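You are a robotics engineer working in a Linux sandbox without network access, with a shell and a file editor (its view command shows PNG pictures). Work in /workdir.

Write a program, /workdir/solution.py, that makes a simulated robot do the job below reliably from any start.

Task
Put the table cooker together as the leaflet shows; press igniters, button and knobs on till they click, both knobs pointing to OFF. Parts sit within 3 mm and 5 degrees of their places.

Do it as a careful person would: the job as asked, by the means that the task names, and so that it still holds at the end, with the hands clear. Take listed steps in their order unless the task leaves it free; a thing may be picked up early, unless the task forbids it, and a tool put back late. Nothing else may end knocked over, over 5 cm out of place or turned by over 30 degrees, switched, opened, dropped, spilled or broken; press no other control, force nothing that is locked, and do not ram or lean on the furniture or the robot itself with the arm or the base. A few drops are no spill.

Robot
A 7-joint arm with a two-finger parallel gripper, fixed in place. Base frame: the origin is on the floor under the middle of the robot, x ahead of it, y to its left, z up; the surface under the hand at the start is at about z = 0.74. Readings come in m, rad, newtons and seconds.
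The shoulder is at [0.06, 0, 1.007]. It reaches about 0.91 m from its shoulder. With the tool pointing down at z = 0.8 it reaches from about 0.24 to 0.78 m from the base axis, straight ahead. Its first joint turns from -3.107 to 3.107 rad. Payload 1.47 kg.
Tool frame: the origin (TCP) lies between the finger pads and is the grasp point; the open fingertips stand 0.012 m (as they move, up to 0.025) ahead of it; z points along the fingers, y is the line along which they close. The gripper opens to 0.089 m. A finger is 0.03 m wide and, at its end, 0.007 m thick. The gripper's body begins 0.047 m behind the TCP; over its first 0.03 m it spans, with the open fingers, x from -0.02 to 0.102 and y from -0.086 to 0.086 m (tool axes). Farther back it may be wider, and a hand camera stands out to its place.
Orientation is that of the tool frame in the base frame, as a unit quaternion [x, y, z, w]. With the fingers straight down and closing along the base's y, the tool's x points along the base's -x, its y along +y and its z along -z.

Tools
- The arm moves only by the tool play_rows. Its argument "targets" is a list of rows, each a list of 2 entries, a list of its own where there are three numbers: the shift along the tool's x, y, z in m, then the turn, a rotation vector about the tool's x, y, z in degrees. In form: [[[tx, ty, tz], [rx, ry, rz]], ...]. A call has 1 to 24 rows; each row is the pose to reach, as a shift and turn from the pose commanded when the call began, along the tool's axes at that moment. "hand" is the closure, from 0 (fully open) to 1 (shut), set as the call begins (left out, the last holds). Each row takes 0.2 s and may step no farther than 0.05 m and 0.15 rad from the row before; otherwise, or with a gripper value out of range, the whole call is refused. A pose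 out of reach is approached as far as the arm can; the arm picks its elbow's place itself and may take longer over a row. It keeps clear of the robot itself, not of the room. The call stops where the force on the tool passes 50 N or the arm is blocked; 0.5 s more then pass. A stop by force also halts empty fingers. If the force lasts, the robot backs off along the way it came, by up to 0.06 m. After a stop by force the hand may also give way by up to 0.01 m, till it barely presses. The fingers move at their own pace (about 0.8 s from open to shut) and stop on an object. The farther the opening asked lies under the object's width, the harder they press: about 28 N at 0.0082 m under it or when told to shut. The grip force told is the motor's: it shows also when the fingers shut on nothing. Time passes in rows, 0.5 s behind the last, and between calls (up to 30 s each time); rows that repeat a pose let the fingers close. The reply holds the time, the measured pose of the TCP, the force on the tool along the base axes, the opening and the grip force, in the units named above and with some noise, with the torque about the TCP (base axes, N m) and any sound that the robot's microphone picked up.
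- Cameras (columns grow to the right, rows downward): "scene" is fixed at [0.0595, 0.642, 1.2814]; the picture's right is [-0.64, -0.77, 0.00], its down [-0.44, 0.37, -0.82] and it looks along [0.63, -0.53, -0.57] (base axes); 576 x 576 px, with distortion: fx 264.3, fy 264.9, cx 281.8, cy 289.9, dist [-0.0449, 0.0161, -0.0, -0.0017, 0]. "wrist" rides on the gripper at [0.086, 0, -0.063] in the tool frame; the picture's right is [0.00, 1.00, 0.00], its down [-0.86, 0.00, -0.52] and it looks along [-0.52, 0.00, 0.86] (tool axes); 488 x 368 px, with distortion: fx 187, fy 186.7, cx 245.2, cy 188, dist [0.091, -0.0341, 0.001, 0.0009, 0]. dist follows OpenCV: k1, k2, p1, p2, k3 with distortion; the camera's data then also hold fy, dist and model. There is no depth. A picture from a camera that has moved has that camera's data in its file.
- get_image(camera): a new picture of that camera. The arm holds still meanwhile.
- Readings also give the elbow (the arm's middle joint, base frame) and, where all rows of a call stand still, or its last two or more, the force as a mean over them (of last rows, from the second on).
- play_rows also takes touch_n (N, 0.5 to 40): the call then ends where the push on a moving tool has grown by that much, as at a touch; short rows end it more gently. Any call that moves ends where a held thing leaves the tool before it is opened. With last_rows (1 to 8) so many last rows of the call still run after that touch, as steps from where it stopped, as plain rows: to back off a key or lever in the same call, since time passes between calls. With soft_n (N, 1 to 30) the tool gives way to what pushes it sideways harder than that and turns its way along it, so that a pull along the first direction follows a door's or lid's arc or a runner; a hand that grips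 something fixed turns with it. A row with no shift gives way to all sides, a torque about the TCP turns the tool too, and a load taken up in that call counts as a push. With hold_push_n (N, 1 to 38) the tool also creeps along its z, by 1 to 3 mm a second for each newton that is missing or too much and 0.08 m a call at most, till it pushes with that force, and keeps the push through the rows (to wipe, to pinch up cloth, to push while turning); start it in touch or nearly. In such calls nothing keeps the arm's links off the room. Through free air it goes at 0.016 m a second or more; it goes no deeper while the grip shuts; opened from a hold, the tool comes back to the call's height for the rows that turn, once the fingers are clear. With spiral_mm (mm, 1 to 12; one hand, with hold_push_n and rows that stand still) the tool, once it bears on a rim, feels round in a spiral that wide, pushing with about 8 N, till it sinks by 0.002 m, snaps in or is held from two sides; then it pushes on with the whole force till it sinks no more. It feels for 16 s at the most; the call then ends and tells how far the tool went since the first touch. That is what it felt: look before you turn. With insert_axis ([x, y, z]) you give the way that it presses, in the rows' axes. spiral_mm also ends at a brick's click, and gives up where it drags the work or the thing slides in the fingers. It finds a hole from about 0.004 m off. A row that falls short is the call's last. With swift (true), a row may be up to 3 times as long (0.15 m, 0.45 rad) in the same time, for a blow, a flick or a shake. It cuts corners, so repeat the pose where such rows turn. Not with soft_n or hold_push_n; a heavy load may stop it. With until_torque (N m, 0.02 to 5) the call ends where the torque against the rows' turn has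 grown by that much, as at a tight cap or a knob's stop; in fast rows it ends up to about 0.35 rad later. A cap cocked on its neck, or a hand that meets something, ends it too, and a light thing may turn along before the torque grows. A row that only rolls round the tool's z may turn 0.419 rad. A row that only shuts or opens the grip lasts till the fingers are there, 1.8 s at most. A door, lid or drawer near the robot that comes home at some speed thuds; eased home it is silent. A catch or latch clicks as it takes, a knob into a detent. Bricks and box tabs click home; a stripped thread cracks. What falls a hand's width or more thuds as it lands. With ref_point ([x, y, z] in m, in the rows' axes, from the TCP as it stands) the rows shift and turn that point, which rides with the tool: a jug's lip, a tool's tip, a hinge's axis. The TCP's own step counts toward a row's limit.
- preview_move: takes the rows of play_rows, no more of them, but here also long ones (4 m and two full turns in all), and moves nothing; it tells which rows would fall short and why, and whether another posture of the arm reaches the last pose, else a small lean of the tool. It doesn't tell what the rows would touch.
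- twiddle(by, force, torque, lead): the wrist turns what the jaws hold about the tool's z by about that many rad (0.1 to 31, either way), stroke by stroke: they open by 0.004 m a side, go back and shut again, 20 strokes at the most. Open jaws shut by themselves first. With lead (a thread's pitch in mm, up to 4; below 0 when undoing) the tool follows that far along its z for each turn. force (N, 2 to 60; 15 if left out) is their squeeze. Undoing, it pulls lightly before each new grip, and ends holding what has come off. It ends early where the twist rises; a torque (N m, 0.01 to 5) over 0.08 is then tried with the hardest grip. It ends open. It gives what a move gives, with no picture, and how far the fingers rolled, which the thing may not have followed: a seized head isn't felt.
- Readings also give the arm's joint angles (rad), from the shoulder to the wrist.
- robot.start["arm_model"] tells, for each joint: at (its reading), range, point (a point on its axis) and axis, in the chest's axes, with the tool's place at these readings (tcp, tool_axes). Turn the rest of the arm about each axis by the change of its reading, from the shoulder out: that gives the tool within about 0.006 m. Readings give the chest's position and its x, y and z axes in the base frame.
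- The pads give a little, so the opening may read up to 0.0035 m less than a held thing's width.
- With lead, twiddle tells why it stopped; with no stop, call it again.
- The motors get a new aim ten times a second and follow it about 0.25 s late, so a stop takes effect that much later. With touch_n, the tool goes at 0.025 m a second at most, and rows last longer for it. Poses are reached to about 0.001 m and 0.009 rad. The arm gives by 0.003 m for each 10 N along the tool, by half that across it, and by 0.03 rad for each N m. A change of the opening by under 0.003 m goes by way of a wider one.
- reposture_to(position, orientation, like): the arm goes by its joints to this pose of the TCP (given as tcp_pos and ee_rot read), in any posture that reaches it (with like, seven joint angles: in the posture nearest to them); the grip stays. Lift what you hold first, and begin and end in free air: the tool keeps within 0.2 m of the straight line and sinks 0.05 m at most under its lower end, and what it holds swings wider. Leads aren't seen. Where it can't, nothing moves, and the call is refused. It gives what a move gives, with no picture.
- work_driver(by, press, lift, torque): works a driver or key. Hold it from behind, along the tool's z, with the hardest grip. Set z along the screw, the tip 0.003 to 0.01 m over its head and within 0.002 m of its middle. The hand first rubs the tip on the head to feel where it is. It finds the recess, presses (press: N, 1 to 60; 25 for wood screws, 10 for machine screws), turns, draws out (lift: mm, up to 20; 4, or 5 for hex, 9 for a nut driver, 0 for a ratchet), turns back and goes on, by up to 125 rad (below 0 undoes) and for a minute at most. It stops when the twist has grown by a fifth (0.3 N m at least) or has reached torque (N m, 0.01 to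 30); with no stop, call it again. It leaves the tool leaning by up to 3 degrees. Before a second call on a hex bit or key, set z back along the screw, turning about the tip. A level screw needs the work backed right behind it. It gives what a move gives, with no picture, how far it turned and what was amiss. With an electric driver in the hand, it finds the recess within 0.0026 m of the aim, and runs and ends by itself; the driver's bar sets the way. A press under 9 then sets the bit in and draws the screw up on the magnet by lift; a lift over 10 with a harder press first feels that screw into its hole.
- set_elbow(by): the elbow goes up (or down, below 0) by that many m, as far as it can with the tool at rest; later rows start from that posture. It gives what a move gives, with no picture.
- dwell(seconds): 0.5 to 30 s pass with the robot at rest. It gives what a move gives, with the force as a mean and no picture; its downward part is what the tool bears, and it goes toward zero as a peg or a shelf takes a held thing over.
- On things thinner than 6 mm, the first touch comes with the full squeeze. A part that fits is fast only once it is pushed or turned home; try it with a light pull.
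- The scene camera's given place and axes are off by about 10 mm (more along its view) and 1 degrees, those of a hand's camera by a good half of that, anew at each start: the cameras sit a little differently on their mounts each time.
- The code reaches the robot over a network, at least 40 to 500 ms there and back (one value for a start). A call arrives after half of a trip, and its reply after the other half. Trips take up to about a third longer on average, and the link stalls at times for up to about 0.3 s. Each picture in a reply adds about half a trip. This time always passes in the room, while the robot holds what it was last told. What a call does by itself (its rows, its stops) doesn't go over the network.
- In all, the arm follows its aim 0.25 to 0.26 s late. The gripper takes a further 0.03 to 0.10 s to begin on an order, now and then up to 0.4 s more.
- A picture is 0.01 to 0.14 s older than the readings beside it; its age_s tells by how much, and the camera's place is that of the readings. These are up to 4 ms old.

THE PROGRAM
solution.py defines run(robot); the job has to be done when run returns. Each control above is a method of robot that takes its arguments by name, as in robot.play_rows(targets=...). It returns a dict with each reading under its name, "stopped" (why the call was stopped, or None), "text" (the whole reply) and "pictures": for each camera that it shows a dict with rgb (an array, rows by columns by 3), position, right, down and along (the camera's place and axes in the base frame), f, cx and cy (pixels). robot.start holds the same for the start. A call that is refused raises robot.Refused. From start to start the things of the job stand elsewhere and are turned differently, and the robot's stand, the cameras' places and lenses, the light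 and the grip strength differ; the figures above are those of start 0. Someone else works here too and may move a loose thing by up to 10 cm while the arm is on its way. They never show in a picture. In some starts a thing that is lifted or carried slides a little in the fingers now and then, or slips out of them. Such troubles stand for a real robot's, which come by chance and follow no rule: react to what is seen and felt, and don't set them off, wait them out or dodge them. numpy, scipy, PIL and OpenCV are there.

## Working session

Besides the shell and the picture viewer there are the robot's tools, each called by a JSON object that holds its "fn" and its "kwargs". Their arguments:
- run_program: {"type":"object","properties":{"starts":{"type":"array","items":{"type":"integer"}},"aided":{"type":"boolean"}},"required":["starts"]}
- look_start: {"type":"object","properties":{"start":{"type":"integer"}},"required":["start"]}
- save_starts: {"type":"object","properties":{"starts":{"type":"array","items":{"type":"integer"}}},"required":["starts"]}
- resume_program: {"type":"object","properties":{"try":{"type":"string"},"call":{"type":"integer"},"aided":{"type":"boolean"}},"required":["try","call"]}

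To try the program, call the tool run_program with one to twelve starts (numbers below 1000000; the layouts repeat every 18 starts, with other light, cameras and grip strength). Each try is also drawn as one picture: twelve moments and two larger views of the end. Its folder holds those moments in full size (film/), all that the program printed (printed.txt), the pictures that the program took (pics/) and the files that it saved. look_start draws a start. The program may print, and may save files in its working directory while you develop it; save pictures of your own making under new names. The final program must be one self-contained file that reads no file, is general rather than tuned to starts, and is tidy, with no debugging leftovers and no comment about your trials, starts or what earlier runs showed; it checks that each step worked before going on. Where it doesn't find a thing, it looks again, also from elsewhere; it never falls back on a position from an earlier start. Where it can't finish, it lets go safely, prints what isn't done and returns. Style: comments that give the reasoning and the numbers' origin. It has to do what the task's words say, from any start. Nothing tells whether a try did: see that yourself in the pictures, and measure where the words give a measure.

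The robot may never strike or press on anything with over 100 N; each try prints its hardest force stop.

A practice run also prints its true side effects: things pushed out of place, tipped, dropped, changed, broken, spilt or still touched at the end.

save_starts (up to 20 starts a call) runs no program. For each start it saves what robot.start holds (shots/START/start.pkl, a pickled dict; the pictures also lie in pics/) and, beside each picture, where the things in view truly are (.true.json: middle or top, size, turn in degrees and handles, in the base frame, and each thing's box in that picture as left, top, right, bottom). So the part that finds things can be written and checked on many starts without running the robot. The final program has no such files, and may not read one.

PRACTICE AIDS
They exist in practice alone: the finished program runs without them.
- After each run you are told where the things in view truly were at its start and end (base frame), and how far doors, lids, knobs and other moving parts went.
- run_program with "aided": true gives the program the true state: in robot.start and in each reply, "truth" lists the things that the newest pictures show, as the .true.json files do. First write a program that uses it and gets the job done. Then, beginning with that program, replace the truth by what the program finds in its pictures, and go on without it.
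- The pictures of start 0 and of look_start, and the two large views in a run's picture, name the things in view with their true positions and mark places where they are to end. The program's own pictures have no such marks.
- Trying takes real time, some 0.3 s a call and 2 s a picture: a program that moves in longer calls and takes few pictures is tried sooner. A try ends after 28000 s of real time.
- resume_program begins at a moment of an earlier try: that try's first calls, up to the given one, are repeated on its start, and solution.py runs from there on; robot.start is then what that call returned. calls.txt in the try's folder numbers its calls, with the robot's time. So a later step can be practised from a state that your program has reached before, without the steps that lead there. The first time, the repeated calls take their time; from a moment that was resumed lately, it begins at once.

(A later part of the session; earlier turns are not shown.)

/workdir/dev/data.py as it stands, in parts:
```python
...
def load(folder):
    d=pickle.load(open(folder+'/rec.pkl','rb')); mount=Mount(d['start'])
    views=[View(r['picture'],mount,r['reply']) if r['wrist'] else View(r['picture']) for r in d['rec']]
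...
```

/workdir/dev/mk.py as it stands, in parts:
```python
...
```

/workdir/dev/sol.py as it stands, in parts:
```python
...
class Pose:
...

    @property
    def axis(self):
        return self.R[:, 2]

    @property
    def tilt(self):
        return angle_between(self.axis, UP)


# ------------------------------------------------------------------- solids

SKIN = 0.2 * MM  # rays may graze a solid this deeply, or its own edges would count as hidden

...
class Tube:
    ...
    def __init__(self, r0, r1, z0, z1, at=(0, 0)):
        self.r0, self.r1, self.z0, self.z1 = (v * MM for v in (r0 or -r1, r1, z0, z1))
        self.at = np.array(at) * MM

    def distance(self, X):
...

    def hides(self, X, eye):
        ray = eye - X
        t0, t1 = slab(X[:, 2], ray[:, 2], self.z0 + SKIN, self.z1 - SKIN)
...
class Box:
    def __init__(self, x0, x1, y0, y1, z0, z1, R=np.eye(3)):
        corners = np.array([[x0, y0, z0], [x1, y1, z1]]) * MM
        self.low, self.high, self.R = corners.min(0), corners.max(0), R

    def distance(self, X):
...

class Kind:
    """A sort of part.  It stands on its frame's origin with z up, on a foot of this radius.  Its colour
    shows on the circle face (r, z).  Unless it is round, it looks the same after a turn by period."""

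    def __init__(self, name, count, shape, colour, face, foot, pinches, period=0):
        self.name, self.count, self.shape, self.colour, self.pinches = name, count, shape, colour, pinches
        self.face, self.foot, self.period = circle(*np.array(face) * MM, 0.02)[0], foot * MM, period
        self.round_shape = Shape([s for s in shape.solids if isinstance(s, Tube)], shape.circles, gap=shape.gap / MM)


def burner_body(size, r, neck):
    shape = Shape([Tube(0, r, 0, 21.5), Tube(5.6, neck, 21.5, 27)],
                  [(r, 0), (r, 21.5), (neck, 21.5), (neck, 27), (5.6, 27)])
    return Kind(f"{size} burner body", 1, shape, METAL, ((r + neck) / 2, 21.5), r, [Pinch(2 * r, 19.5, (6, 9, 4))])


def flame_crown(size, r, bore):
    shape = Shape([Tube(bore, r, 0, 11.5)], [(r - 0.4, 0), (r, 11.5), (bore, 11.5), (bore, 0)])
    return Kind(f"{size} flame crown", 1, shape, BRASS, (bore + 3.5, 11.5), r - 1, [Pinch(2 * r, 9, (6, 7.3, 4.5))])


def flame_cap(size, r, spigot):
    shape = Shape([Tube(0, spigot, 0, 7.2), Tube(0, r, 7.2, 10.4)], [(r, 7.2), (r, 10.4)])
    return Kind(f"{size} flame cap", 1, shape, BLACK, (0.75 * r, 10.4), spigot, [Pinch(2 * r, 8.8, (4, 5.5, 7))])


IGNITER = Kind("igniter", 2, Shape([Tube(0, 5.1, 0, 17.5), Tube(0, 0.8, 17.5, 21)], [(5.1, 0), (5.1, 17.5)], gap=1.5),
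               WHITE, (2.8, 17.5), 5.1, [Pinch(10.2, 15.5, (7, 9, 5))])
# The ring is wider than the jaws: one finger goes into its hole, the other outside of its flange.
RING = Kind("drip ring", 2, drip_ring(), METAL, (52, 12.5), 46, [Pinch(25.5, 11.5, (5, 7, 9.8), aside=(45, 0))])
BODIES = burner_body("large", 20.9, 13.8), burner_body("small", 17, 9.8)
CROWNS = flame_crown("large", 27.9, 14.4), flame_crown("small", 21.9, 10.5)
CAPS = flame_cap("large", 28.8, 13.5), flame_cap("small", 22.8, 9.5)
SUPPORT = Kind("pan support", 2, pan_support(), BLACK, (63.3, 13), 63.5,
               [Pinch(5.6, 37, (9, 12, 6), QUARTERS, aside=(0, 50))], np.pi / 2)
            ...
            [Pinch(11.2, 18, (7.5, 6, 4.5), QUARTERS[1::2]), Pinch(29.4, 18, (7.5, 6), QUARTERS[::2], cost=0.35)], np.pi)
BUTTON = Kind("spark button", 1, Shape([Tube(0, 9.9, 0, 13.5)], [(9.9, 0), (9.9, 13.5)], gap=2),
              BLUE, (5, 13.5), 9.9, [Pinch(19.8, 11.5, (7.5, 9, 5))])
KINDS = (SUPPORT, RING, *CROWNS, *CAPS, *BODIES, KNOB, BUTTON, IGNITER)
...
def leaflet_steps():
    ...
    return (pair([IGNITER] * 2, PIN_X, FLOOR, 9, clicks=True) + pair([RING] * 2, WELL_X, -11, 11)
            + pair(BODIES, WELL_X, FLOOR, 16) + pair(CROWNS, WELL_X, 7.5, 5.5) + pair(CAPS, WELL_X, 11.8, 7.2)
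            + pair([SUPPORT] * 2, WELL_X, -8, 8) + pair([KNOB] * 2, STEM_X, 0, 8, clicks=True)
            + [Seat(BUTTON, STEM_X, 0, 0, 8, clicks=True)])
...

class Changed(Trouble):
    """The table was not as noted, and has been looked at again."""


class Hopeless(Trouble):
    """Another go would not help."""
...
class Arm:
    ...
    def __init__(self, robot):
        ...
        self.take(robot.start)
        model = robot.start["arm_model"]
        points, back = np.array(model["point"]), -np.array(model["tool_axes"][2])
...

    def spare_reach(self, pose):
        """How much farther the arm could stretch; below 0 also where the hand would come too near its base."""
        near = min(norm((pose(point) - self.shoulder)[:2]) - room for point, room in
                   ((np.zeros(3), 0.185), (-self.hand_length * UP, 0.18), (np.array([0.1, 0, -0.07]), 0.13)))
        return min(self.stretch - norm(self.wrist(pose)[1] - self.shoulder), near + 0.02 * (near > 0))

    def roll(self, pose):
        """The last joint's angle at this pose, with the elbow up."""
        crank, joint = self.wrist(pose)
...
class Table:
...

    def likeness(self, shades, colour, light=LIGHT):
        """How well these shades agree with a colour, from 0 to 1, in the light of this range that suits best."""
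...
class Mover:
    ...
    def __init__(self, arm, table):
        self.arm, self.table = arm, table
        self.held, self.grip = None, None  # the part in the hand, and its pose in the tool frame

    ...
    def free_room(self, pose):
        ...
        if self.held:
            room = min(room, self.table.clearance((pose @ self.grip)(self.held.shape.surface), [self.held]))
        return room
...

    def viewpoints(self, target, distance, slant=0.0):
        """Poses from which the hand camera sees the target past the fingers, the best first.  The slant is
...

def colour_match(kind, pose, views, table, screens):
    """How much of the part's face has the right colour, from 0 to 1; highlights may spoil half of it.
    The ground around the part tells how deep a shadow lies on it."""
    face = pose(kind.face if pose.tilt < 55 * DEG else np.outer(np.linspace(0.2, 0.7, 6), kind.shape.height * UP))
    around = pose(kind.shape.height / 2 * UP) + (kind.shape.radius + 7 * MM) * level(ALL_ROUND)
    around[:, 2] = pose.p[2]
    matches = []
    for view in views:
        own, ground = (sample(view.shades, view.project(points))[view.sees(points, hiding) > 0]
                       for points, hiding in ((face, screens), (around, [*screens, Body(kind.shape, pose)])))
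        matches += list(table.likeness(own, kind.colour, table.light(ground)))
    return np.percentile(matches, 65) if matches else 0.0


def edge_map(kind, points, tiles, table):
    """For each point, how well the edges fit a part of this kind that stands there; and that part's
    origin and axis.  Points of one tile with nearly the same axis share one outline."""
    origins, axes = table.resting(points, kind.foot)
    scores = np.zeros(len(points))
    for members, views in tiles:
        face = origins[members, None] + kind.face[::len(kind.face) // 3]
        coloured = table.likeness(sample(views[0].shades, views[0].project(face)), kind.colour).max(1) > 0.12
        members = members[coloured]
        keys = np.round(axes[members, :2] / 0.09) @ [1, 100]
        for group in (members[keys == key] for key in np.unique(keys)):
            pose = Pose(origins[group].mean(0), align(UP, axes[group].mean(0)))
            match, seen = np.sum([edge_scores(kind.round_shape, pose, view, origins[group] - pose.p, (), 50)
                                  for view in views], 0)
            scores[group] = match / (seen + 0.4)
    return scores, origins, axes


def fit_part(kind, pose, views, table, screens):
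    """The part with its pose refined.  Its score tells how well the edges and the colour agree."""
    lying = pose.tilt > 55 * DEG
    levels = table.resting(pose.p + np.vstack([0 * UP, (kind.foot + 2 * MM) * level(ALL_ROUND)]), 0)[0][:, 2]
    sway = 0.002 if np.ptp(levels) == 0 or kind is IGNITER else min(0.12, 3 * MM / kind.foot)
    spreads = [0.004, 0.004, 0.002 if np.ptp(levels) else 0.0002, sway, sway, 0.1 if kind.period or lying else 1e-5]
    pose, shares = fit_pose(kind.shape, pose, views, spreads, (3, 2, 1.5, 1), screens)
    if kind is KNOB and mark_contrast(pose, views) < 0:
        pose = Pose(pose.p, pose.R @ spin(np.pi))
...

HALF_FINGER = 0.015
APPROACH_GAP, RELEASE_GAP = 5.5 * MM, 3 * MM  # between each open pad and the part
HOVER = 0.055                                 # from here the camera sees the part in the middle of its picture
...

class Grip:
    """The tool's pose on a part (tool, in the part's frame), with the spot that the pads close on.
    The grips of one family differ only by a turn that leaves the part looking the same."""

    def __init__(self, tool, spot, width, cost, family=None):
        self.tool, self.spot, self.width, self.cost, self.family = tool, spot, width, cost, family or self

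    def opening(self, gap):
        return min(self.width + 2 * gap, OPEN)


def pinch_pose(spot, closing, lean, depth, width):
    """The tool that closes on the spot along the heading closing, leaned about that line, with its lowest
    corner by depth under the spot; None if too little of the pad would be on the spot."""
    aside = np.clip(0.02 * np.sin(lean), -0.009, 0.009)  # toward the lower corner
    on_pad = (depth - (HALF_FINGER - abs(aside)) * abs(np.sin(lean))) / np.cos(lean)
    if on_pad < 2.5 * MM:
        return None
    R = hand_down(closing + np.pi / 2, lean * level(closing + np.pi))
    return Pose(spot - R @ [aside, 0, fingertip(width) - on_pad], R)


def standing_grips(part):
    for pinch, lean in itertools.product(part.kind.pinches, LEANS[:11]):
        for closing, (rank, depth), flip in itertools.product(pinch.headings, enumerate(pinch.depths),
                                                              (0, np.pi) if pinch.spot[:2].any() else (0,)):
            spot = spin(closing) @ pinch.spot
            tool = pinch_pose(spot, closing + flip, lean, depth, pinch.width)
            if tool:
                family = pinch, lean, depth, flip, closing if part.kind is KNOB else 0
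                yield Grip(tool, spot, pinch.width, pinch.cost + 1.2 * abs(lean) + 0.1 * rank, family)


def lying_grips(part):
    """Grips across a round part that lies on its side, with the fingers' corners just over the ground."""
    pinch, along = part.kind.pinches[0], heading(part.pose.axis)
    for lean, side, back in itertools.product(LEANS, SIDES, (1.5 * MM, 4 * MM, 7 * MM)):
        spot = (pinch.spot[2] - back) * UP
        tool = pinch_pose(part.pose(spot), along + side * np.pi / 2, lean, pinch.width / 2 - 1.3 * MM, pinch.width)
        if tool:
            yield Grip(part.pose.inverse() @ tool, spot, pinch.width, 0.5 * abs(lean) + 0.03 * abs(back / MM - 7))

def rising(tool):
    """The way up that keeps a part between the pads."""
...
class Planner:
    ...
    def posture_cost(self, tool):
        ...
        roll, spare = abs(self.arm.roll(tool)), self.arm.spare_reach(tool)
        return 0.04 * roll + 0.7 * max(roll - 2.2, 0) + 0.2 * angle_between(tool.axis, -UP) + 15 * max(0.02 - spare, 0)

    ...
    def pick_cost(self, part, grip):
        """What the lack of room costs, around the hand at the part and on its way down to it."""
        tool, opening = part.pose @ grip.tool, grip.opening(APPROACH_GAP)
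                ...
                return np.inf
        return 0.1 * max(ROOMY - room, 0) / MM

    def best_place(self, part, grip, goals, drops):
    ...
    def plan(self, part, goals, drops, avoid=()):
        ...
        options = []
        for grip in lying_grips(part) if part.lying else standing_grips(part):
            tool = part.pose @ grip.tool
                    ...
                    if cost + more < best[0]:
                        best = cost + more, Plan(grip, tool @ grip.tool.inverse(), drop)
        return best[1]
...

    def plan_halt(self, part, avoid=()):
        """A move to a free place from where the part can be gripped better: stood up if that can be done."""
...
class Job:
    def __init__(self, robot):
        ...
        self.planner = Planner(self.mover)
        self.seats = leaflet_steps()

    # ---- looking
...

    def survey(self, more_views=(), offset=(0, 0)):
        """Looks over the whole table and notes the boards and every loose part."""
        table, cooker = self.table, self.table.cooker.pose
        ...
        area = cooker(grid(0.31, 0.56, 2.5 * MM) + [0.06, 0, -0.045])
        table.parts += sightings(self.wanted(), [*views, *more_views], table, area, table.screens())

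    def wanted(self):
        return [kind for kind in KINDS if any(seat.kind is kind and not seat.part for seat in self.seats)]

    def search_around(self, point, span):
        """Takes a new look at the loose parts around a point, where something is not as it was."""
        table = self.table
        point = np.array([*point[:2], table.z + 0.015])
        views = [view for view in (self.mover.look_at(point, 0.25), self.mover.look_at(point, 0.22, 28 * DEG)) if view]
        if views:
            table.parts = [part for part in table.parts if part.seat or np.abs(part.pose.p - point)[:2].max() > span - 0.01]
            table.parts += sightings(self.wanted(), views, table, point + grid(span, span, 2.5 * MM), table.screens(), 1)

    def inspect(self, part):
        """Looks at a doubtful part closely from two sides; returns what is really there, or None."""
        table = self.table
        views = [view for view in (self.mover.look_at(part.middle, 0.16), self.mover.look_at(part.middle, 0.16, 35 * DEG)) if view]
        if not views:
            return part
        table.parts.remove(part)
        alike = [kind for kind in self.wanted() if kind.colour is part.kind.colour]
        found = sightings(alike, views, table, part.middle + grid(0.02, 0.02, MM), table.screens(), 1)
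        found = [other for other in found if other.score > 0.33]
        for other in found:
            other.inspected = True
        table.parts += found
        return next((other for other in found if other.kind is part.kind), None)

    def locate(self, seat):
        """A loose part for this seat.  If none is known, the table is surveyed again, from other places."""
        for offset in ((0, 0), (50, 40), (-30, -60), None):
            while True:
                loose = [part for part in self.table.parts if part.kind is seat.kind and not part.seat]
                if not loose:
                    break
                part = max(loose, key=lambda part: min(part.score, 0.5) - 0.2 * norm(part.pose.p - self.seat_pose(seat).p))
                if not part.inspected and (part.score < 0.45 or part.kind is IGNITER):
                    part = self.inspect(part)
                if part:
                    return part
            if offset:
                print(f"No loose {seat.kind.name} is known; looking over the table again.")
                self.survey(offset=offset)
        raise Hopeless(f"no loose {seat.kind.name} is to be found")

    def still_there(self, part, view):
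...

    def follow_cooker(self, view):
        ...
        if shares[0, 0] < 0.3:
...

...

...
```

View /workdir/view/a.png

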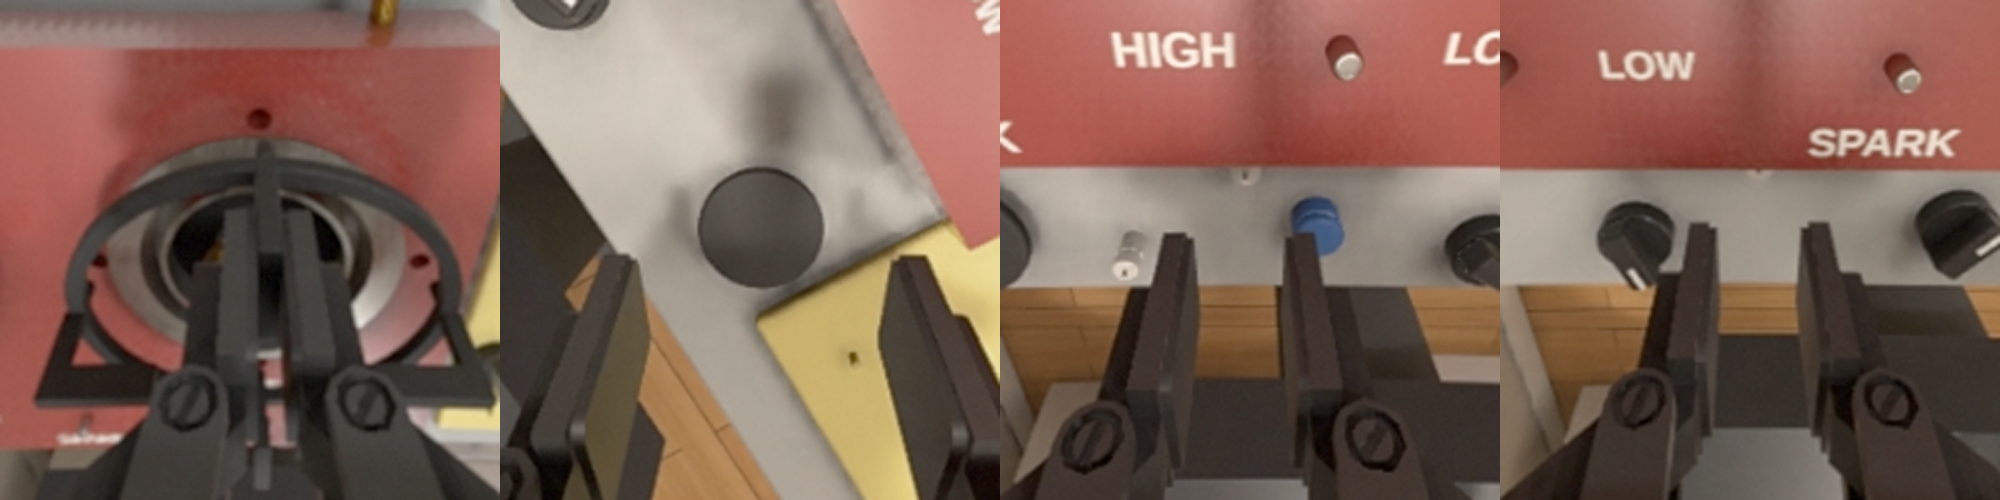

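```bash
cd /workdir/dev; cat > e7.py <<'EOF'
def run(robot):
    arm = Arm.__new__(Arm); arm.robot = robot; arm.clicked = False; arm.take(robot.start)
    print(robot.start["text"][:700])
    for k in range(3):
        arm.shift(-0.007 * UP, 4 * MM, touch_n=6); print(arm.reply["stopped"], arm.reply["tcp_pos"], arm.reply["ft_force"], arm.reply["joint angles"], arm.reply["text"][-200:] if k == 0 else "")
    robot.get_image(camera="scene")
EOF
python3 mk.py e7.py
```

```text
(no output)
```

{"fn": "resume_program", "kwargs": {"try": "010_start2", "call": 254}}

```text
start 2: the program ran to its end; ended at 426 s after 4 calls; force stops 0; side effects: none; picture: runs/011_start2/film.png
truly, at the start (base frame, m): table cooker middle [0.455, 0.134, 0.774], turned -90.0 degrees; drip ring middle [0.565, 0.591, 0.753], turned 148.0 degrees; large burner body middle [0.52, 0.439, 0.761], turned 94.0 degrees; large flame crown middle [0.722, 0.377, 0.746], turned -92.0 degrees; large flame cap middle [0.444, 0.397, 0.754], turned -36.0 degrees; pan support middle [0.333, 0.553, 0.769], turned 21.0 degrees; drip ring middle [0.596, -0.221, 0.754], turned -127.0 degrees; small burner body middle [0.379, -0.081, 0.761], turned 158.0 degrees; small flame crown middle [0.286, 0.212, 0.746], turned 95.0 degrees; small flame cap middle [0.286, -0.023, 0.746], turned 126.0 degrees; pan support middle [0.405, -0.267, 0.769], turned 71.0 degrees; igniter middle [0.378, 0.386, 0.758], turned 86.0 degrees; gas knob middle [0.248, 0.405, 0.751], turned 81.0 degrees; igniter middle [0.408, -0.145, 0.758], turned -113.0 degrees; gas knob middle [0.271, 0.085, 0.751], turned -160.0 degrees; spark button middle [0.484, -0.119, 0.755], turned 100.0 degrees
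truly, at the end (base frame, m): table cooker middle [0.455, 0.134, 0.774], turned -90.0 degrees; drip ring middle [0.47, 0.218, 0.795], turned 117.0 degrees; large flame crown middle [0.468, 0.22, 0.814], turned -34.0 degrees; large flame cap middle [0.458, 0.22, 0.826], turned -52.0 degrees; pan support middle [0.333, 0.553, 0.769], turned 21.0 degrees; drip ring middle [0.469, 0.049, 0.795], turned -97.0 degrees; small burner body middle [0.47, 0.05, 0.799], turned 170.0 degrees; small flame crown middle [0.286, 0.214, 0.746], turned 95.0 degrees; small flame cap middle [0.286, -0.023, 0.746], turned 126.0 degrees; pan support middle [0.405, -0.267, 0.769], turned 71.0 degrees; gas knob middle [0.248, 0.405, 0.751], turned 81.0 degrees; gas knob middle [0.271, 0.085, 0.751], turned -160.0 degrees; spark button middle [0.484, -0.119, 0.755], turned 100.0 degrees; yellow prep board middle [0.439, -0.185, 0.747], turned -90.0 degrees
time_s: 423.3
tcp_pos: [0.2638, -0.0022, 0.8052]
ee_rot: [0.876, 0.457, 0.139, -0.073]
ft_force: [0.8, -1.0, -0.3]
moment: [0.02, 0.02, -0.01]
width: 0.057
finger_force: 0.1
joint angles: [0.398, -1.866, -1.59, 3.159, -1.422, 1.595, -0.518]
elbow: [-0.1797, -0.1597, 0.9207]
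joints allow a turn about the tool's z of: [3.491, -2.443]
chest position: [-0.0, 0.0, 1.0069]
chest axes: [[1.0, 0.0, 0.0], [0.0, 1.0, 0.0], [0.0, 0.0, 1.0]]
None [0.2639, -0.0022, 0.8052] [0.5, -0.1, 0.9] [0.398, -1.866, -1.59, 3.159, -1.422, 1.595, -0.518] bot's body; short by 0.004 m and 0.0 rad)
joints allow a turn about the tool's z of: [3.491, -2.443]
chest position: [-0.0, 0.0, 1.0069]
chest axes: [[1.0, 0.0, 0.0], [0.0, 1.0, 0.0], [0.0, 0.0, 1.0]]
None [0.2639, -0.0022, 0.8052] [0.3, 0.7, 0.5] [0.398, -1.866, -1.59, 3.159, -1.422, 1.595, -0.518] 
None [0.2638, -0.0022, 0.8052] [-0.6, 0.1, 0.5] [0.398, -1.866, -1.59, 3.159, -1.422, 1.595, -0.518]
```

```bash
cd /workdir/dev; cat > t10.py <<'EOF'
from data import *
d=pickle.load(open('/workdir/runs/010_start2/rec.pkl','rb'))
class Rb: start=d['start']
arm=Arm(Rb); m=d['start']['arm_model']
def fk(q):
    P=Pose(); pts=[]
    for at,pt,ax,qq in zip(m['at'],m['point'],m['axis'],q):
        pts.append(P(np.array(pt))); R=turn(np.array(ax)*(qq-at)); P=P@Pose(pt-R@pt,R)
    return np.array(pts)
print(np.round(m['point'],3), arm.hand_length, arm.wrist_offset, arm.stretch, arm.shoulder)
for q4 in (3.159,3.0,2.8): p=fk([0,0,0,q4,0,1.5,0]); print(q4,norm(p[5]-p[1]))
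pose=reported_tool(dict(tcp_pos=[0.2638,-0.0022,0.8052],ee_rot=[0.876,0.457,0.139,-0.073]))
c,j=arm.wrist(pose); print(c,j,norm(j-arm.shoulder),norm(c-arm.shoulder),arm.spare_reach(pose))
p=fk([0.398,-1.866,-1.59,3.159,-1.422,1.595,-0.518])+[0,0,1.007]; print(np.round(p,3))
for f in sorted(glob.glob('/workdir/runs/010_*')):
    d=pickle.load(open(f+'/rec.pkl','rb'))
    D=[norm(arm.wrist(reported_tool(r['reply']))[1]-arm.shoulder) for r in d['rec']]
    print(f[-7:],np.round(sorted(D)[:5],3))
EOF
python3 t10.py
cat > t11.py <<'EOF'
from ov import *
import collections
# offsets of candidate circles over all hover / in-hand pictures at the true pose
CAND={'large flame crown':[(27.9,0),(27.9,12),(14.4,12),(14.4,0)],'small flame crown':[(21.9,0),(21.9,12),(10.5,12),(10.5,0)],
 'large flame cap':[(28.8,7.2),(28.8,10.4)],'small flame cap':[(22.8,7.2),(22.8,10.4)],'igniter':[(5.1,0),(5.1,10),(5.1,17.5)],
 'spark button':[(9.9,0),(9.9,13.5)],'large burner body':[(20.9,0),(20.9,21.5),(13.8,21.5),(13.8,27),(5.6,27)],'small burner body':[(17,0),(17,21.5),(9.8,21.5),(9.8,27),(5.6,27)],'gas knob':[(15.7,0),(15.7,8.2)]}
S=collections.defaultdict(list)
for f in sorted(glob.glob('/workdir/runs/010_*')):
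    run=f.split('/')[-1]; d,mount,first,views,cooker,T=load(f)
    for word in ('in hand','hover','seated'):
        for name,i in entries(run,word):
            if name not in CAND: continue
            v=views[i]; t=truth_at(d,i,name,v.tool.p)
            if t and t['tilt']<2 and norm(v.tool.p-t['centre'])<0.11: S[name].append((v,Pose(np.array(t['centre'])-t['size'][2]/2*UP,spin((t['yaw']+90)*DEG))))
for name,L in S.items():
    k=K[name]; o=[]
    for r,z in CAND[name]:
        x=np.zeros(2)
        for it,reach in enumerate((2.5,2,1.5,1.2)):
            rows=[];n=0
            for v,pose in L:
                P,Tn=circle((r+x[0])*MM,(z+x[1])*MM,1.5*MM); P0=circle(r*MM,z*MM,1e9)[0]
                rad=unit(P*[1,1,0]); Pv=rad*min(r,max(s.r1 for s in k.shape.solids if isinstance(s,Tube))/MM)*MM+min(z,k.shape.height/MM)*MM*UP
                keep=~k.shape.hides(Pv,pose.local(v.camera.p))&~Body(v.hand,v.tool).hides(pose(P),v.camera.p)
                if keep.sum()<3: continue
                P,Tn,rad=P[keep],Tn[keep],rad[keep]; rel=v.camera.inverse()@pose
                px,nn=image_normals(v,rel,P,Tn); off,good=find_edges(v,px,nn,reach); n+=len(P)
                J=np.stack([((v.lens(rel(P+dd*MM))-px)*nn).sum(1) for dd in (rad,UP)],1)
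                rows.append(np.column_stack([J,off])[good])
            A=np.vstack(rows); w=np.ones(len(A))
            for _ in range(5):
                s=np.linalg.solve((A[:,:2].T*w)@A[:,:2]+np.eye(2)*3,(A[:,:2].T*w)@A[:,2]); w=1/(1+((A[:,:2]@s-A[:,2])/0.6)**2)
            x+=s
        o.append(f"({r+x[0]:.1f},{z+x[1]:.1f}) {len(A)/n:.2f}")
    print(name,len(L),' '.join(o))
EOF
export OMP_NUM_THREADS=1 OPENBLAS_NUM_THREADS=1; timeout 500 python3 t11.py
```

```text
[[ 0.06   0.     0.   ]
 [ 0.06   0.     0.   ]
 [ 0.047  0.223  0.19 ]
 [ 0.089  0.204  0.215]
 [ 0.366  0.03   0.344]
 [ 0.366  0.03   0.344]
 [ 0.424 -0.019  0.247]] 0.24679510000000002 0.07594352693115063 0.6489275089285993 [0.06   0.     1.0069]
3.159 0.13394319955521738
3.0 0.18092225255077654
2.8 0.2402150603087874
[ 0.22020329 -0.06506343  1.03983874] [ 0.14914979 -0.03898283  1.03362415] 0.10090354855891528 0.17602075305604822 -0.007088620906749388
[[ 0.06   0.     1.007]
 [ 0.06   0.     1.007]
 [-0.198 -0.109  0.922]
 [-0.178 -0.157  0.921]
 [ 0.153 -0.095  1.019]
 [ 0.153 -0.095  1.019]
 [ 0.237 -0.041  0.948]]
_start0 [0.149 0.163 0.168 0.168 0.184]
_start1 [0.138 0.179 0.189 0.19  0.196]
start10 [0.165 0.165 0.181 0.189 0.202]
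_start2 [0.111 0.142 0.142 0.165 0.183]
_start3 [0.117 0.121 0.171 0.181 0.219]
_start4 [0.157 0.196 0.2   0.234 0.265]
_start5 [0.139 0.143 0.163 0.215 0.231]
_start7 [0.16  0.213 0.215 0.221 0.274]
igniter 46 (5.3,0.5) 0.69 (5.3,10.1) 0.40 (5.1,17.9) 0.54
large burner body 21 (21.0,0.0) 0.91 (20.8,21.6) 0.76 (13.8,21.4) 0.62 (13.0,27.0) 0.66 (5.6,27.0) 0.72
small burner body 18 (17.2,1.4) 0.96 (17.0,21.4) 0.72 (9.9,21.6) 0.56 (9.1,27.2) 0.62 (5.6,27.4) 0.73
large flame crown 19 (28.1,0.9) 0.79 (28.3,10.8) 0.48 (14.4,11.9) 0.76 (14.7,0.3) 0.88
small flame crown 18 (22.2,1.4) 0.85 (21.8,11.3) 0.54 (10.4,12.1) 0.71 (10.8,0.6) 0.80
large flame cap 18 (28.6,7.0) 0.77 (29.1,10.4) 0.79
small flame cap 19 (22.6,6.8) 0.76 (23.0,10.2) 0.76
gas knob 30 (15.6,0.2) 0.90 (15.7,8.7) 0.62
spark button 18 (9.5,0.6) 0.83 (9.6,14.0) 0.56
```

```bash
cd /workdir/dev; cat > /tmp/p1.py <<'EOF'
from ed import *
# ---- geometry
sub('a_geom.py','''        self.at = np.array(at) * MM
''','''        self.at, self.top = np.array(at) * MM, self.z1
''')
sub('a_geom.py','''        self.low, self.high, self.R = corners.min(0), corners.max(0), R
''','''        self.low, self.high, self.R, self.top = corners.min(0), corners.max(0), R, corners[:, 2].max()
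''')
sub('a_geom.py','''        return angle_between(self.axis, UP)
''','''        return angle_between(self.axis, UP)

    @property
    def lying(self):
        return self.tilt > 55 * DEG
''')
sub('a_geom.py','''    def hides(self, X, eye):
        X, eye = self.pose.local(X), self.pose.local(eye)''','''    def heights(self, X):
        """The height of the body's top over each of these points, or 0 beside it; its tilt is left out."""
        X, z = self.pose.local(X * [1, 1, 0] + self.pose.p * UP), np.zeros(len(X))
        near = norm(X[:, :2]) < self.shape.radius + MM
        for solid in self.shape.solids if near.any() else ():
            under = solid.distance(X[near] * [1, 1, 0] + solid.top * UP) < 1e-6
            z[near] = np.maximum(z[near], under * (self.pose.p[2] + solid.top))
        return z

    def hides(self, X, eye):
        X, eye = self.pose.local(X), self.pose.local(eye)''')
# ---- models
cut('b_models.py','class Kind:','# The ring is wider','''class Kind:
    """A sort of part.  It stands on its frame's origin with z up, on a foot of this radius.  Its colour
    shows on the circle face (r, z).  Unless it is round, it looks the same after a turn by period."""

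    def __init__(self, name, count, shape, colour, face, foot, pinches, period=0):
        self.name, self.count, self.shape, self.colour, self.pinches = name, count, shape, colour, pinches
        self.face, self.foot, self.period = circle(*np.array(face) * MM, 0.02)[0], foot * MM, period
        self.round_shape = Shape([s for s in shape.solids if isinstance(s, Tube)], shape.circles, gap=shape.gap / MM)
        self.rolls = not period and shape.height > shape.radius  # tall enough to stay on its side

    def coloured(self, pose):
        """Points that show its colour at this pose."""
        return pose(np.outer(np.linspace(0.2, 0.7, 6), self.shape.height * UP) if pose.lying else self.face)


def burner_body(size, r, neck):
    shape = Shape([Tube(0, r, 0, 21.5), Tube(5.6, neck, 21.5, 27)],
                  [(r, 0.3), (r, 21.5), (neck, 21.5), (neck - 0.7, 27), (5.6, 27)])
    return Kind(f"{size} burner body", 1, shape, METAL, ((r + neck) / 2, 21.5), r, [Pinch(2 * r, 19.5, (6, 9, 4))])


def flame_crown(size, r, bore):
    shape = Shape([Tube(bore, r, 0, 11.9)], [(r, 0.8), (r, 11.7), (bore, 11.9), (bore, 0)])
    return Kind(f"{size} flame crown", 1, shape, BRASS, (bore + 3.5, 11.9), r - 1, [Pinch(2 * r, 9, (6, 7.3, 4.5))])


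def flame_cap(size, r, spigot):
    shape = Shape([Tube(0, spigot, 0, 7), Tube(0, r, 7, 10.4)], [(r - 0.1, 7), (r + 0.1, 10.4)])
    return Kind(f"{size} flame cap", 1, shape, BLACK, (0.75 * r, 10.4), spigot, [Pinch(2 * r, 8.8, (4, 5.5, 7))])


IGNITER = Kind("igniter", 2, Shape([Tube(0, 5.1, 0, 17.8), Tube(0, 0.8, 17.8, 21)], [(5.1, 0.2), (5.1, 17.8)], gap=1.5),
               WHITE, (2.8, 17.8), 5.1, [Pinch(10.2, 15.5, (7, 9, 5))])
''')
sub('b_models.py','flame_crown("large", 27.9, 14.4), flame_crown("small", 21.9, 10.5)','flame_crown("large", 28, 14.5), flame_crown("small", 22, 10.5)')
sub('b_models.py','Shape([Tube(0, 9.9, 0, 13.5)], [(9.9, 0), (9.9, 13.5)], gap=2),\n              BLUE, (5, 13.5), 9.9, [Pinch(19.8,','Shape([Tube(0, 9.7, 0, 14)], [(9.7, 0.6), (9.7, 14)], gap=2),\n              BLUE, (5, 14), 9.7, [Pinch(19.8,')
sub('b_models.py','pair(BODIES, WELL_X, FLOOR, 16) + pair(CROWNS, WELL_X, 7.5, 5.5) + pair(CAPS, WELL_X, 11.8, 7.2)','pair(BODIES, WELL_X, FLOOR, 15) + pair(CROWNS, WELL_X, 8, 5.5) + pair(CAPS, WELL_X, 14, 6)')
sub('b_models.py','pair([SUPPORT] * 2, WELL_X, -8, 8)','pair([SUPPORT] * 2, WELL_X, -7.5, 7.5)')
# ---- arm
cut('d_arm.py','    def spare_reach(self','    def roll(self','''    def spare_reach(self, pose):
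        """How much farther the arm could stretch or fold.  Folded, it keeps the tool's axis 0.18 m from the
        shoulder (given: 0.24 m from the base's axis), and the camera must stay clear of its first link."""
        near = min(norm((pose(point) - self.shoulder)[:2]) - room for point, room in
                   ((np.zeros(3), 0.175), (-self.hand_length * UP, 0.18), (np.array([0.1, 0, -0.07]), 0.12)))
        return min(self.stretch - norm(self.wrist(pose)[1] - self.shoulder), near)

''')
sub('d_arm.py','''class Changed(Trouble):
    """The table was not as noted, and has been looked at again."""


''','')
# ---- table
sub('e_table.py','''    @property
    def lying(self):
        return self.pose.tilt > 55 * DEG

''','')
sub('e_table.py','''    def likeness(self''','''    def heights(self, points, bodies):
        """The height of what lies under each point: the table, a board or one of these bodies."""
        return np.max([np.full(len(points), self.z)]
                      + [body.heights(points) for body in self.boards + bodies if body is not self.leaflet], 0)

    def likeness(self''')
sub('e_table.py',"self.held, self.grip = None, None  # the part in the hand, and its pose in the tool frame","self.held, self.grip = None, None  # the part in the hand, and how it is held")
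sub('e_table.py',"self.table.clearance((pose @ self.grip)(self.held.shape.surface), [self.held]))","self.table.clearance((pose @ self.grip.part)(self.held.shape.surface), [self.held]))")
cut('e_table.py','    def viewpoints(self',None,'''    def viewpoints(self, target, distance, slant, side):
        """Poses from which the hand camera sees the target past the fingers, the best first.  The line of
        sight should slant so much from the vertical, with the camera turned by side from straight outward."""
        camera, bearing, options = self.arm.mount.camera.p, self.arm.bearing(target), []
        for swing, lean, inward in itertools.product(np.array([0, 30, -30, 60, -60, 90, -90, 120, -120]) * DEG,
                                                     np.array([0, 15, 30, 45, 58]) * DEG,
                                                     np.array([5, 18, 31]) * DEG):
            # The picture spans from 13 degrees outside the tool's axis to the fingertips, 45 degrees inside.
            R = hand_down(bearing + swing, -lean * level(bearing + swing + np.pi / 2))
            pose = Pose(target - R @ (distance * np.array([-np.sin(inward), 0, np.cos(inward)]) + camera), R)
            cost = abs(abs(lean - inward) - slant) + 0.2 * lean + 0.3 * abs(inward - 25 * DEG)
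            options.append((cost + (0.4 if side else 0.15) * abs(swing - side), pose))
        for _, pose in sorted(options, key=lambda option: option[0]):
            if self.reaches(pose) and self.free_room(pose) > 0.02 and self.in_sight(target, pose):
                yield pose

    def in_sight(self, target, pose):
        return not any(body.hides(target[None], pose(self.arm.mount.camera.p))[0] for body in self.table.fixtures)

    def look_at(self, target, distance, slant=0.0, side=0.0):
        """A picture of the target from about this distance, or None if the arm can't take one."""
        for farther in (0, 0.05, 0.1):
            for pose in itertools.islice(self.viewpoints(target, distance + farther, slant, side), 3):
                with suppress(NoWay):
                    self.travel(pose)
                    return self.arm.look()
        return None

    def close_ups(self, target, distance):
        """Pictures of the target from both sides, which tell its height, and from above."""
        ways = np.array([(30, 60), (10, 0), (30, -60)]) * DEG
        return [view for view in (self.look_at(target, distance, *way) for way in ways) if view]
''')
# ---- parts
cut('g_parts.py','def colour_match',None,'''def colour_match(kind, pose, views, table, screens):
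    """How much of the part's face has the right colour, from 0 to 1; highlights may spoil half of it.
    The ground around the part tells how deep a shadow lies on it."""
    around = pose(kind.shape.height / 2 * UP) + (kind.shape.radius + 7 * MM) * level(ALL_ROUND)
    around[:, 2] = pose.p[2]
    matches = []
    for view in views:
        own, ground = (sample(view.shades, view.project(points))[view.sees(points, hiding) > 0] for points, hiding
                       in ((kind.coloured(pose), screens), (around, [*screens, Body(kind.shape, pose)])))
        matches += list(table.likeness(own, kind.colour, table.light(ground)))
    return np.percentile(matches, 65) if matches else 0.0


def fallen_poses(kind, area, table, screens):
    """For each attitude in which a fallen part may rest, its origins and axes when it is let down on the
    points of the area's grid.  It stays tilted only on uneven ground; elsewhere the origin is not a number."""
    gap = norm(area[1, 0] - area[0, 0])
    rim = int(np.hypot(kind.shape.radius, kind.shape.height) / gap) + 1
    wider = np.pad(area, ((rim, rim), (rim, rim), (0, 0)), "reflect", reflect_type="odd")
    ground = table.heights(wider.reshape(-1, 3), screens).reshape(wider.shape[:2])
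    size = 2 * int(kind.shape.radius / gap) + 3
    even = (ndimage.maximum_filter(ground, size) == ndimage.minimum_filter(ground, size))[rim:-rim, rim:-rim]
    steps = np.array([area[1, 0] - area[0, 0], area[0, 1] - area[0, 0]]).T / gap ** 2
    middle = kind.shape.height / 2 * UP
    for tilt, count in [(0, 1), (180, 1), (9, 6), (18, 10), (28, 12)] + [(90, 24)] * kind.rolls:
        for yaw in np.arange(count) * 2 * np.pi / count:
            R = turn(tilt * DEG * level(yaw))
            points, z = (kind.round_shape.surface - middle) @ R.T, np.zeros(area.shape[:2])
            for (i, j), low in zip(np.round(points @ steps).astype(int) + rim, points[:, 2]):
                z = np.maximum(z, ground[i:i + z.shape[0], j:j + z.shape[1]] - low)
            z[even & (tilt % 90 > 0)] = np.nan
            origins = np.column_stack([area.reshape(-1, 3)[:, :2], z.ravel()]) - R @ middle
            yield origins, np.tile(R[:, 2], (len(origins), 1))


def upright(axis):
    """A part's turn that gives it this axis."""
    return align(UP, axis) if axis[2] > -0.999 else turn([np.pi, 0, 0])


def edge_map(kind, origins, axes, tiles, table):
    """How well the edges fit a part of this kind at each of these origins and axes.  Within a tile,
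    those with nearly the same axis and height share one outline."""
    scores = np.zeros(len(origins))
    keys = np.round(np.column_stack([axes[:, :2] / 0.09, (origins[:, 2] - table.z) / 0.03])) @ [1, 100, 10000]
    for members, views in tiles:
        for key in np.unique(keys[members][np.isfinite(keys[members])]):
            group = members[keys[members] == key]
            R = upright(axes[group].mean(0))
            face = origins[group, None] + kind.coloured(Pose(R=R))[::len(kind.face) // 4]
            group = group[table.likeness(sample(views[0].shades, views[0].project(face)), kind.colour).max(1) > 0.12]
            if len(group):
                pose = Pose(origins[group].mean(0), R)
                match, seen = np.sum([edge_scores(kind.round_shape, pose, view, origins[group] - pose.p, (), 50)
                                      for view in views], 0)
                scores[group] = match / (seen + 0.4)
    return scores


def rests_flat(kind, pose, table, screens):
    """Whether the ground under the part's middle is the highest under it, and it rests on that ground.
    A pan support needs even ground under all of its feet."""
    middle = pose(kind.shape.height / 2 * UP)
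    inner, outer = (table.heights(middle + r * level(ALL_ROUND), screens) for r in (4 * MM, kind.foot + 2 * MM))
    lowest = pose(kind.shape.surface)[:, 2].min()
    return ((outer if kind is SUPPORT else inner).min() > max(inner.max(), outer.max()) - 0.1 * MM
            and abs(lowest - inner.max()) < 2.5 * MM and abs(wrap(pose.tilt, np.pi / 2)) < 3 * DEG)


def fit_part(kind, pose, views, table, screens):
    """The part with its pose refined.  Its score tells how well the edges and the colour agree."""
    flat = rests_flat(kind, pose, table, screens)
    sway = 0.002 if flat or kind is IGNITER and not pose.lying else min(0.12, 3 * MM / kind.foot)
    spreads = [0.004, 0.004, 0.0002 if flat else 0.002, sway, sway, 0.1 if kind.period or pose.lying else 1e-5]
    pose, shares = fit_pose(kind.shape, pose, views, spreads, (3, 2, 1.5, 1), screens)
    if kind is KNOB and mark_contrast(pose, views) < 0:
        pose = Pose(pose.p, pose.R @ spin(np.pi))
    if kind is IGNITER and pose.lying and pin_contrast(pose, views) < 0:
        pose = Pose(pose(18 * MM * UP), spin(np.pi) @ pose.R)
    share = shares[:, 0] @ shares[:, 1] / (shares[:, 1].sum() + 0.2)
    return Part(kind, pose, views, share * colour_match(kind, pose, views, table, screens) ** 0.5)


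def line_contrast(line, aside, views):
    """How much brighter a line of points shows than its neighbours to both sides, summed over the views."""
    total = 0.0
    for view in views:
        middle, left, right = (sample(view.shades, view.project(line + k * aside))[:, 0].mean() for k in (0, 1, -1))
        total += (middle - (left + right) / 2) * view.sees(line).min()
    return total


def mark_contrast(pose, views):
    """How much better a white line shows on the half of the knob's bar along its x than on the other."""
    line = np.linspace([4, 0, 20.6], [12, 0, 20.6], 9) * MM
    return sum(half * line_contrast(pose(line * [half, 1, 1]), 3.5 * MM * pose.R[:, 1], views) for half in SIDES)


def pin_contrast(pose, views):
    """How much better the dark electrode shows at the top of a lying igniter than at its foot."""
    aside = 2.2 * MM * unit(np.cross(pose.axis, UP))
    return sum(-end * line_contrast(pose(np.outer(9 + end * np.linspace(10.2, 11.8, 4), MM * UP)), aside, views)
               for end in SIDES)


def sightings(kinds, views, table, area, screens, spare=3, fallen=False):
    """Likely parts of these kinds on the area's grid, the best first.  None of them run into each other.
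    They stand on the table or on a board; if fallen, they may lie on anything and in any way."""
    points = area.reshape(-1, 3)
    vacant = np.arange(len(points))
    if not fallen:
        vacant = vacant[np.all([body.shape.distance(body.pose.local(points)) > 0.003 for body in table.fixtures], 0)]
    tops = np.column_stack([points[:, :2], table.heights(points, [table.cooker]) + 0.015])
    keys = np.floor(points[vacant, :2] / 0.06) @ [1, 100]
    tiles = [vacant[keys == key] for key in np.unique(keys)]
    tiles = [(members, best_views(views, tops[members].mean(0), table.fixtures, 2 + fallen)) for members in tiles]
    found = []
    for kind in kinds:
        peaks = []
        for origins, axes in fallen_poses(kind, area, table, screens) if fallen else [table.resting(points, kind.foot)]:
            scores = edge_map(kind, origins, axes, [tile for tile in tiles if tile[1]], table)
            best = (scores == ndimage.maximum_filter(scores.reshape(area.shape[:2]), 7).ravel()) & (scores > 0.12)
            peaks += zip(scores[best], origins[best], axes[best])
        # The kinds come by size.  What clearly is a larger part is not searched for smaller ones.
        taken = screens + [part for part in found if part.score > 0.4 and part.shape.radius > 1.5 * kind.shape.radius]
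        hopefuls = []
        for score, origin, axis in sorted(peaks, key=lambda peak: -peak[0]):
            part = Part(kind, Pose(origin, upright(axis)))
            if len(hopefuls) < 20 + 20 * fallen and (fallen or not any(part.overlaps(other) for other in taken)):
                part.views = best_views(views, part.middle, table.fixtures, 4)
                if part.views:
                    part.score = score * colour_match(kind, part.pose, part.views, table, screens) ** 0.5
                    hopefuls.append(part)
        for part in sorted(hopefuls, key=lambda part: -part.score)[:kind.count + spare]:
            if kind.period:
                turns = turns_about(part.pose.axis, kind.period / 2 / DEG, 4 if kind is SUPPORT else 12)
                part.pose = best_match(kind.shape, part.pose, part.views, grid(2 * MM, 2 * MM, MM), turns, screens)[0]
            found.append(fit_part(kind, part.pose, part.views, table, screens))
    chosen = []
    for part in sorted(found, key=lambda part: -part.score):
        if part.score > PLAUSIBLE and not any(part.overlaps(other) for other in ([] if fallen else screens) + chosen):
            chosen.append(part)
    return chosen
''')
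# ---- grips
cut('h_grips.py','class Grip:','def rising','''class Grip:
    """The tool's pose on a part (tool, in the part's frame), with the spot that the pads close on.
    The grips of one family differ only by a turn that leaves the part looking the same."""

    def __init__(self, tool, spot, width, cost=0.0, family=None):
        self.tool, self.spot, self.width, self.cost, self.family = tool, spot, width, cost, family or self
        self.part = tool.inverse()

    def opening(self, gap):
        return min(self.width + 2 * gap, OPEN)

    def slid(self, x):
        """This grip after the part has shifted by x[:3] and turned about the spot by x[3:], in tool axes."""
        spot = Pose(self.part(self.spot))
        return Grip((spot.varied(x) @ spot.inverse() @ self.part).inverse(), self.spot, self.width)


def pad_depth(lean, aside, depth):
    """How far behind the fingers' end a spot lies that is by aside off their middle, toward their lower
    corner, and by depth over that corner."""
    return (depth - (HALF_FINGER - aside) * abs(np.sin(lean))) / np.cos(lean)


def pinch_pose(spot, closing, lean, aside, on_pad, width):
    """The tool that closes on the spot along the heading closing, leaned about that line."""
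    R = hand_down(closing + np.pi / 2, lean * level(closing + np.pi))
    return Pose(spot - R @ [aside * np.sign(lean), 0, fingertip(width) - on_pad], R)


def standing_grips(part):
    for pinch, lean in itertools.product(part.kind.pinches, LEANS[:11]):
        aside = min(0.02 * abs(np.sin(lean)), 9 * MM)
        for closing, (rank, depth), flip in itertools.product(pinch.headings, enumerate(pinch.depths),
                                                              (0, np.pi) if pinch.spot[:2].any() else (0,)):
            spot, on_pad = spin(closing) @ pinch.spot, pad_depth(lean, aside, depth)
            if on_pad >= LEAST_PAD:
                family = pinch, lean, depth, flip, closing if part.kind is KNOB else 0
                yield Grip(pinch_pose(spot, closing + flip, lean, aside, on_pad, pinch.width), spot, pinch.width,
                           pinch.cost + 1.2 * abs(lean) + 0.1 * rank, family)


def lying_grips(part):
    """Grips across a round part that lies on its side, with the fingers' corners at least 1.3 mm over the ground."""
    pinch, along = part.kind.pinches[0], heading(part.pose.axis)
    for lean, side, aside, back in itertools.product(LEANS, SIDES, np.array([-8, 0, 8, 12.3]) * MM, (1.5, 4, 7)):
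        spot, on_pad = (pinch.spot[2] - back * MM) * UP, min(pad_depth(lean, aside, pinch.width / 2 - 1.3 * MM), 7 * MM)
        if on_pad >= LEAST_PAD and (lean or not aside):
            tool = pinch_pose(part.pose(spot), along + side * np.pi / 2, lean, aside, on_pad, pinch.width)
            yield Grip(part.pose.inverse() @ tool, spot, pinch.width, 0.5 * abs(lean) + 20 * abs(aside) - 0.08 * back + 0.6)


''')
sub('h_grips.py','HALF_FINGER = 0.015\n','HALF_FINGER, LEAST_PAD = 0.015, 2.5 * MM      # a spot lies at least so far within the pads\n')
sub('h_grips.py','''        return 0.1 * max(ROOMY - room, 0) / MM
''','''        blind = not self.mover.in_sight(part.pose.p + 5 * MM * UP, tool.shifted(HOVER * rising(tool)))
        return 0.1 * max(ROOMY - room, 0) / MM + 0.4 * blind
''')
sub('h_grips.py','''        """What the lack of room costs, around the hand at the part and on its way down to it."""''','''        """What the lack of room costs, around the hand at the part and on its way down, and the lack of sight."""''')
sub('h_grips.py',"+ 15 * max(0.02 - spare, 0)","+ 12 * max(0.03 - spare, 0)")
sub('h_grips.py',"if part.lying else","if part.pose.lying else")
sub('h_grips.py',"Plan(grip, tool @ grip.tool.inverse(), drop)","Plan(grip, tool @ grip.part, drop)")
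cut('h_grips.py','    def plan_halt(self',None,'''    def ledges(self, part):
        """Places along the sides of the cooker's top, where the corner of a leaning finger can hang over."""
        spots = [self.table.cooker.pose(np.array([x, side * (0.164 - part.kind.foot), 0]))
                 for x in (-0.08, -0.05) for side in SIDES]
        return [spot for spot in spots if self.table.clearance(spot[None] + 0.025 * UP, [part]) > 0.02]

    def standing_goals(self, spots):
        return [Pose(spot, spin(yaw) @ self.table.cooker.pose.R) for spot in spots for yaw in ALL_ROUND[::2]]

    def lying_goals(self, part, spots):
        """With its top toward the robot, a hand that leans outward can take a lying part and stand it up."""
        level_now = align(part.pose.axis, level(heading(part.pose.axis))) @ part.pose.R
        return [Pose(spot + part.kind.foot * UP, spin(self.arm.bearing(spot) + yaw - heading(-part.pose.axis)) @ level_now)
                for spot in spots for yaw in np.array([0, 40, -40]) * DEG]

    def plan_halt(self, part, avoid=()):
        """A move to a free place from where the part can be gripped better: stood up if that can be done."""
        spots, lying = self.free_spots(part, 4), part.pose.lying
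        plan = self.plan(part, self.standing_goals(spots + self.ledges(part) * lying), HALT_DROPS, avoid)
        return self.plan(part, self.lying_goals(part, spots), HALT_DROPS, avoid) if lying and not plan else plan

    def plan_put_away(self, part, grip):
        """A free place for a part that is held in this way, or None."""
        spots = self.free_spots(part, 6)
        goals = self.lying_goals(part, spots) if part.pose.lying else self.standing_goals(spots)
        _, tool, drop = self.best_place(part, grip, goals, spread(0, 6 * MM, 2 * MM))
        return tool and Plan(grip, tool @ grip.part, drop)
''')
sub('h_grips.py',"LEANS = ","HALT_DROPS = 0, 1.5 * MM                      # a part that falls no farther stays upright\nLEANS = ")
EOF
PYTHONPATH=. python3 /tmp/p1.py
cat > /tmp/p2.py <<'EOF'
from ed import *
cut('i_job.py','    def search_around(self','    def still_there','''    def search_around(self, point, span):
        """Takes a new look at the loose parts around a point, where something is not as it was."""
        table = self.table
        point = np.array([*point[:2], table.z + 0.015])
        views = self.mover.close_ups(point, 0.24)
        if views:
            table.parts = [part for part in table.parts if part.seat or np.abs(part.pose.p - point)[:2].max() > span - 0.01]
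            table.parts += sightings(self.wanted(), views, table, point + grid(span, span, 2.5 * MM), table.screens(), 1)

    def search_fallen(self, kind, point, span):
        """Looks around a point for a part that may lie in any way.  Notes it and returns it, or None."""
        table = self.table
        point = np.array([*point[:2], table.heights(point[None], [table.cooker])[0] + 0.01])
        views = self.mover.close_ups(point, 0.13 + span + kind.shape.radius / 2)
        area = point + grid(span, span, 1.5 * MM if span < 0.03 else 2.5 * MM)
        found = sightings([kind], views, table, area, table.screens(), 8, fallen=True) if views else []
        found = [part for part in found if not any(other.kind is kind and norm(other.middle - part.middle) < 8 * MM
                                                   for other in table.parts)]
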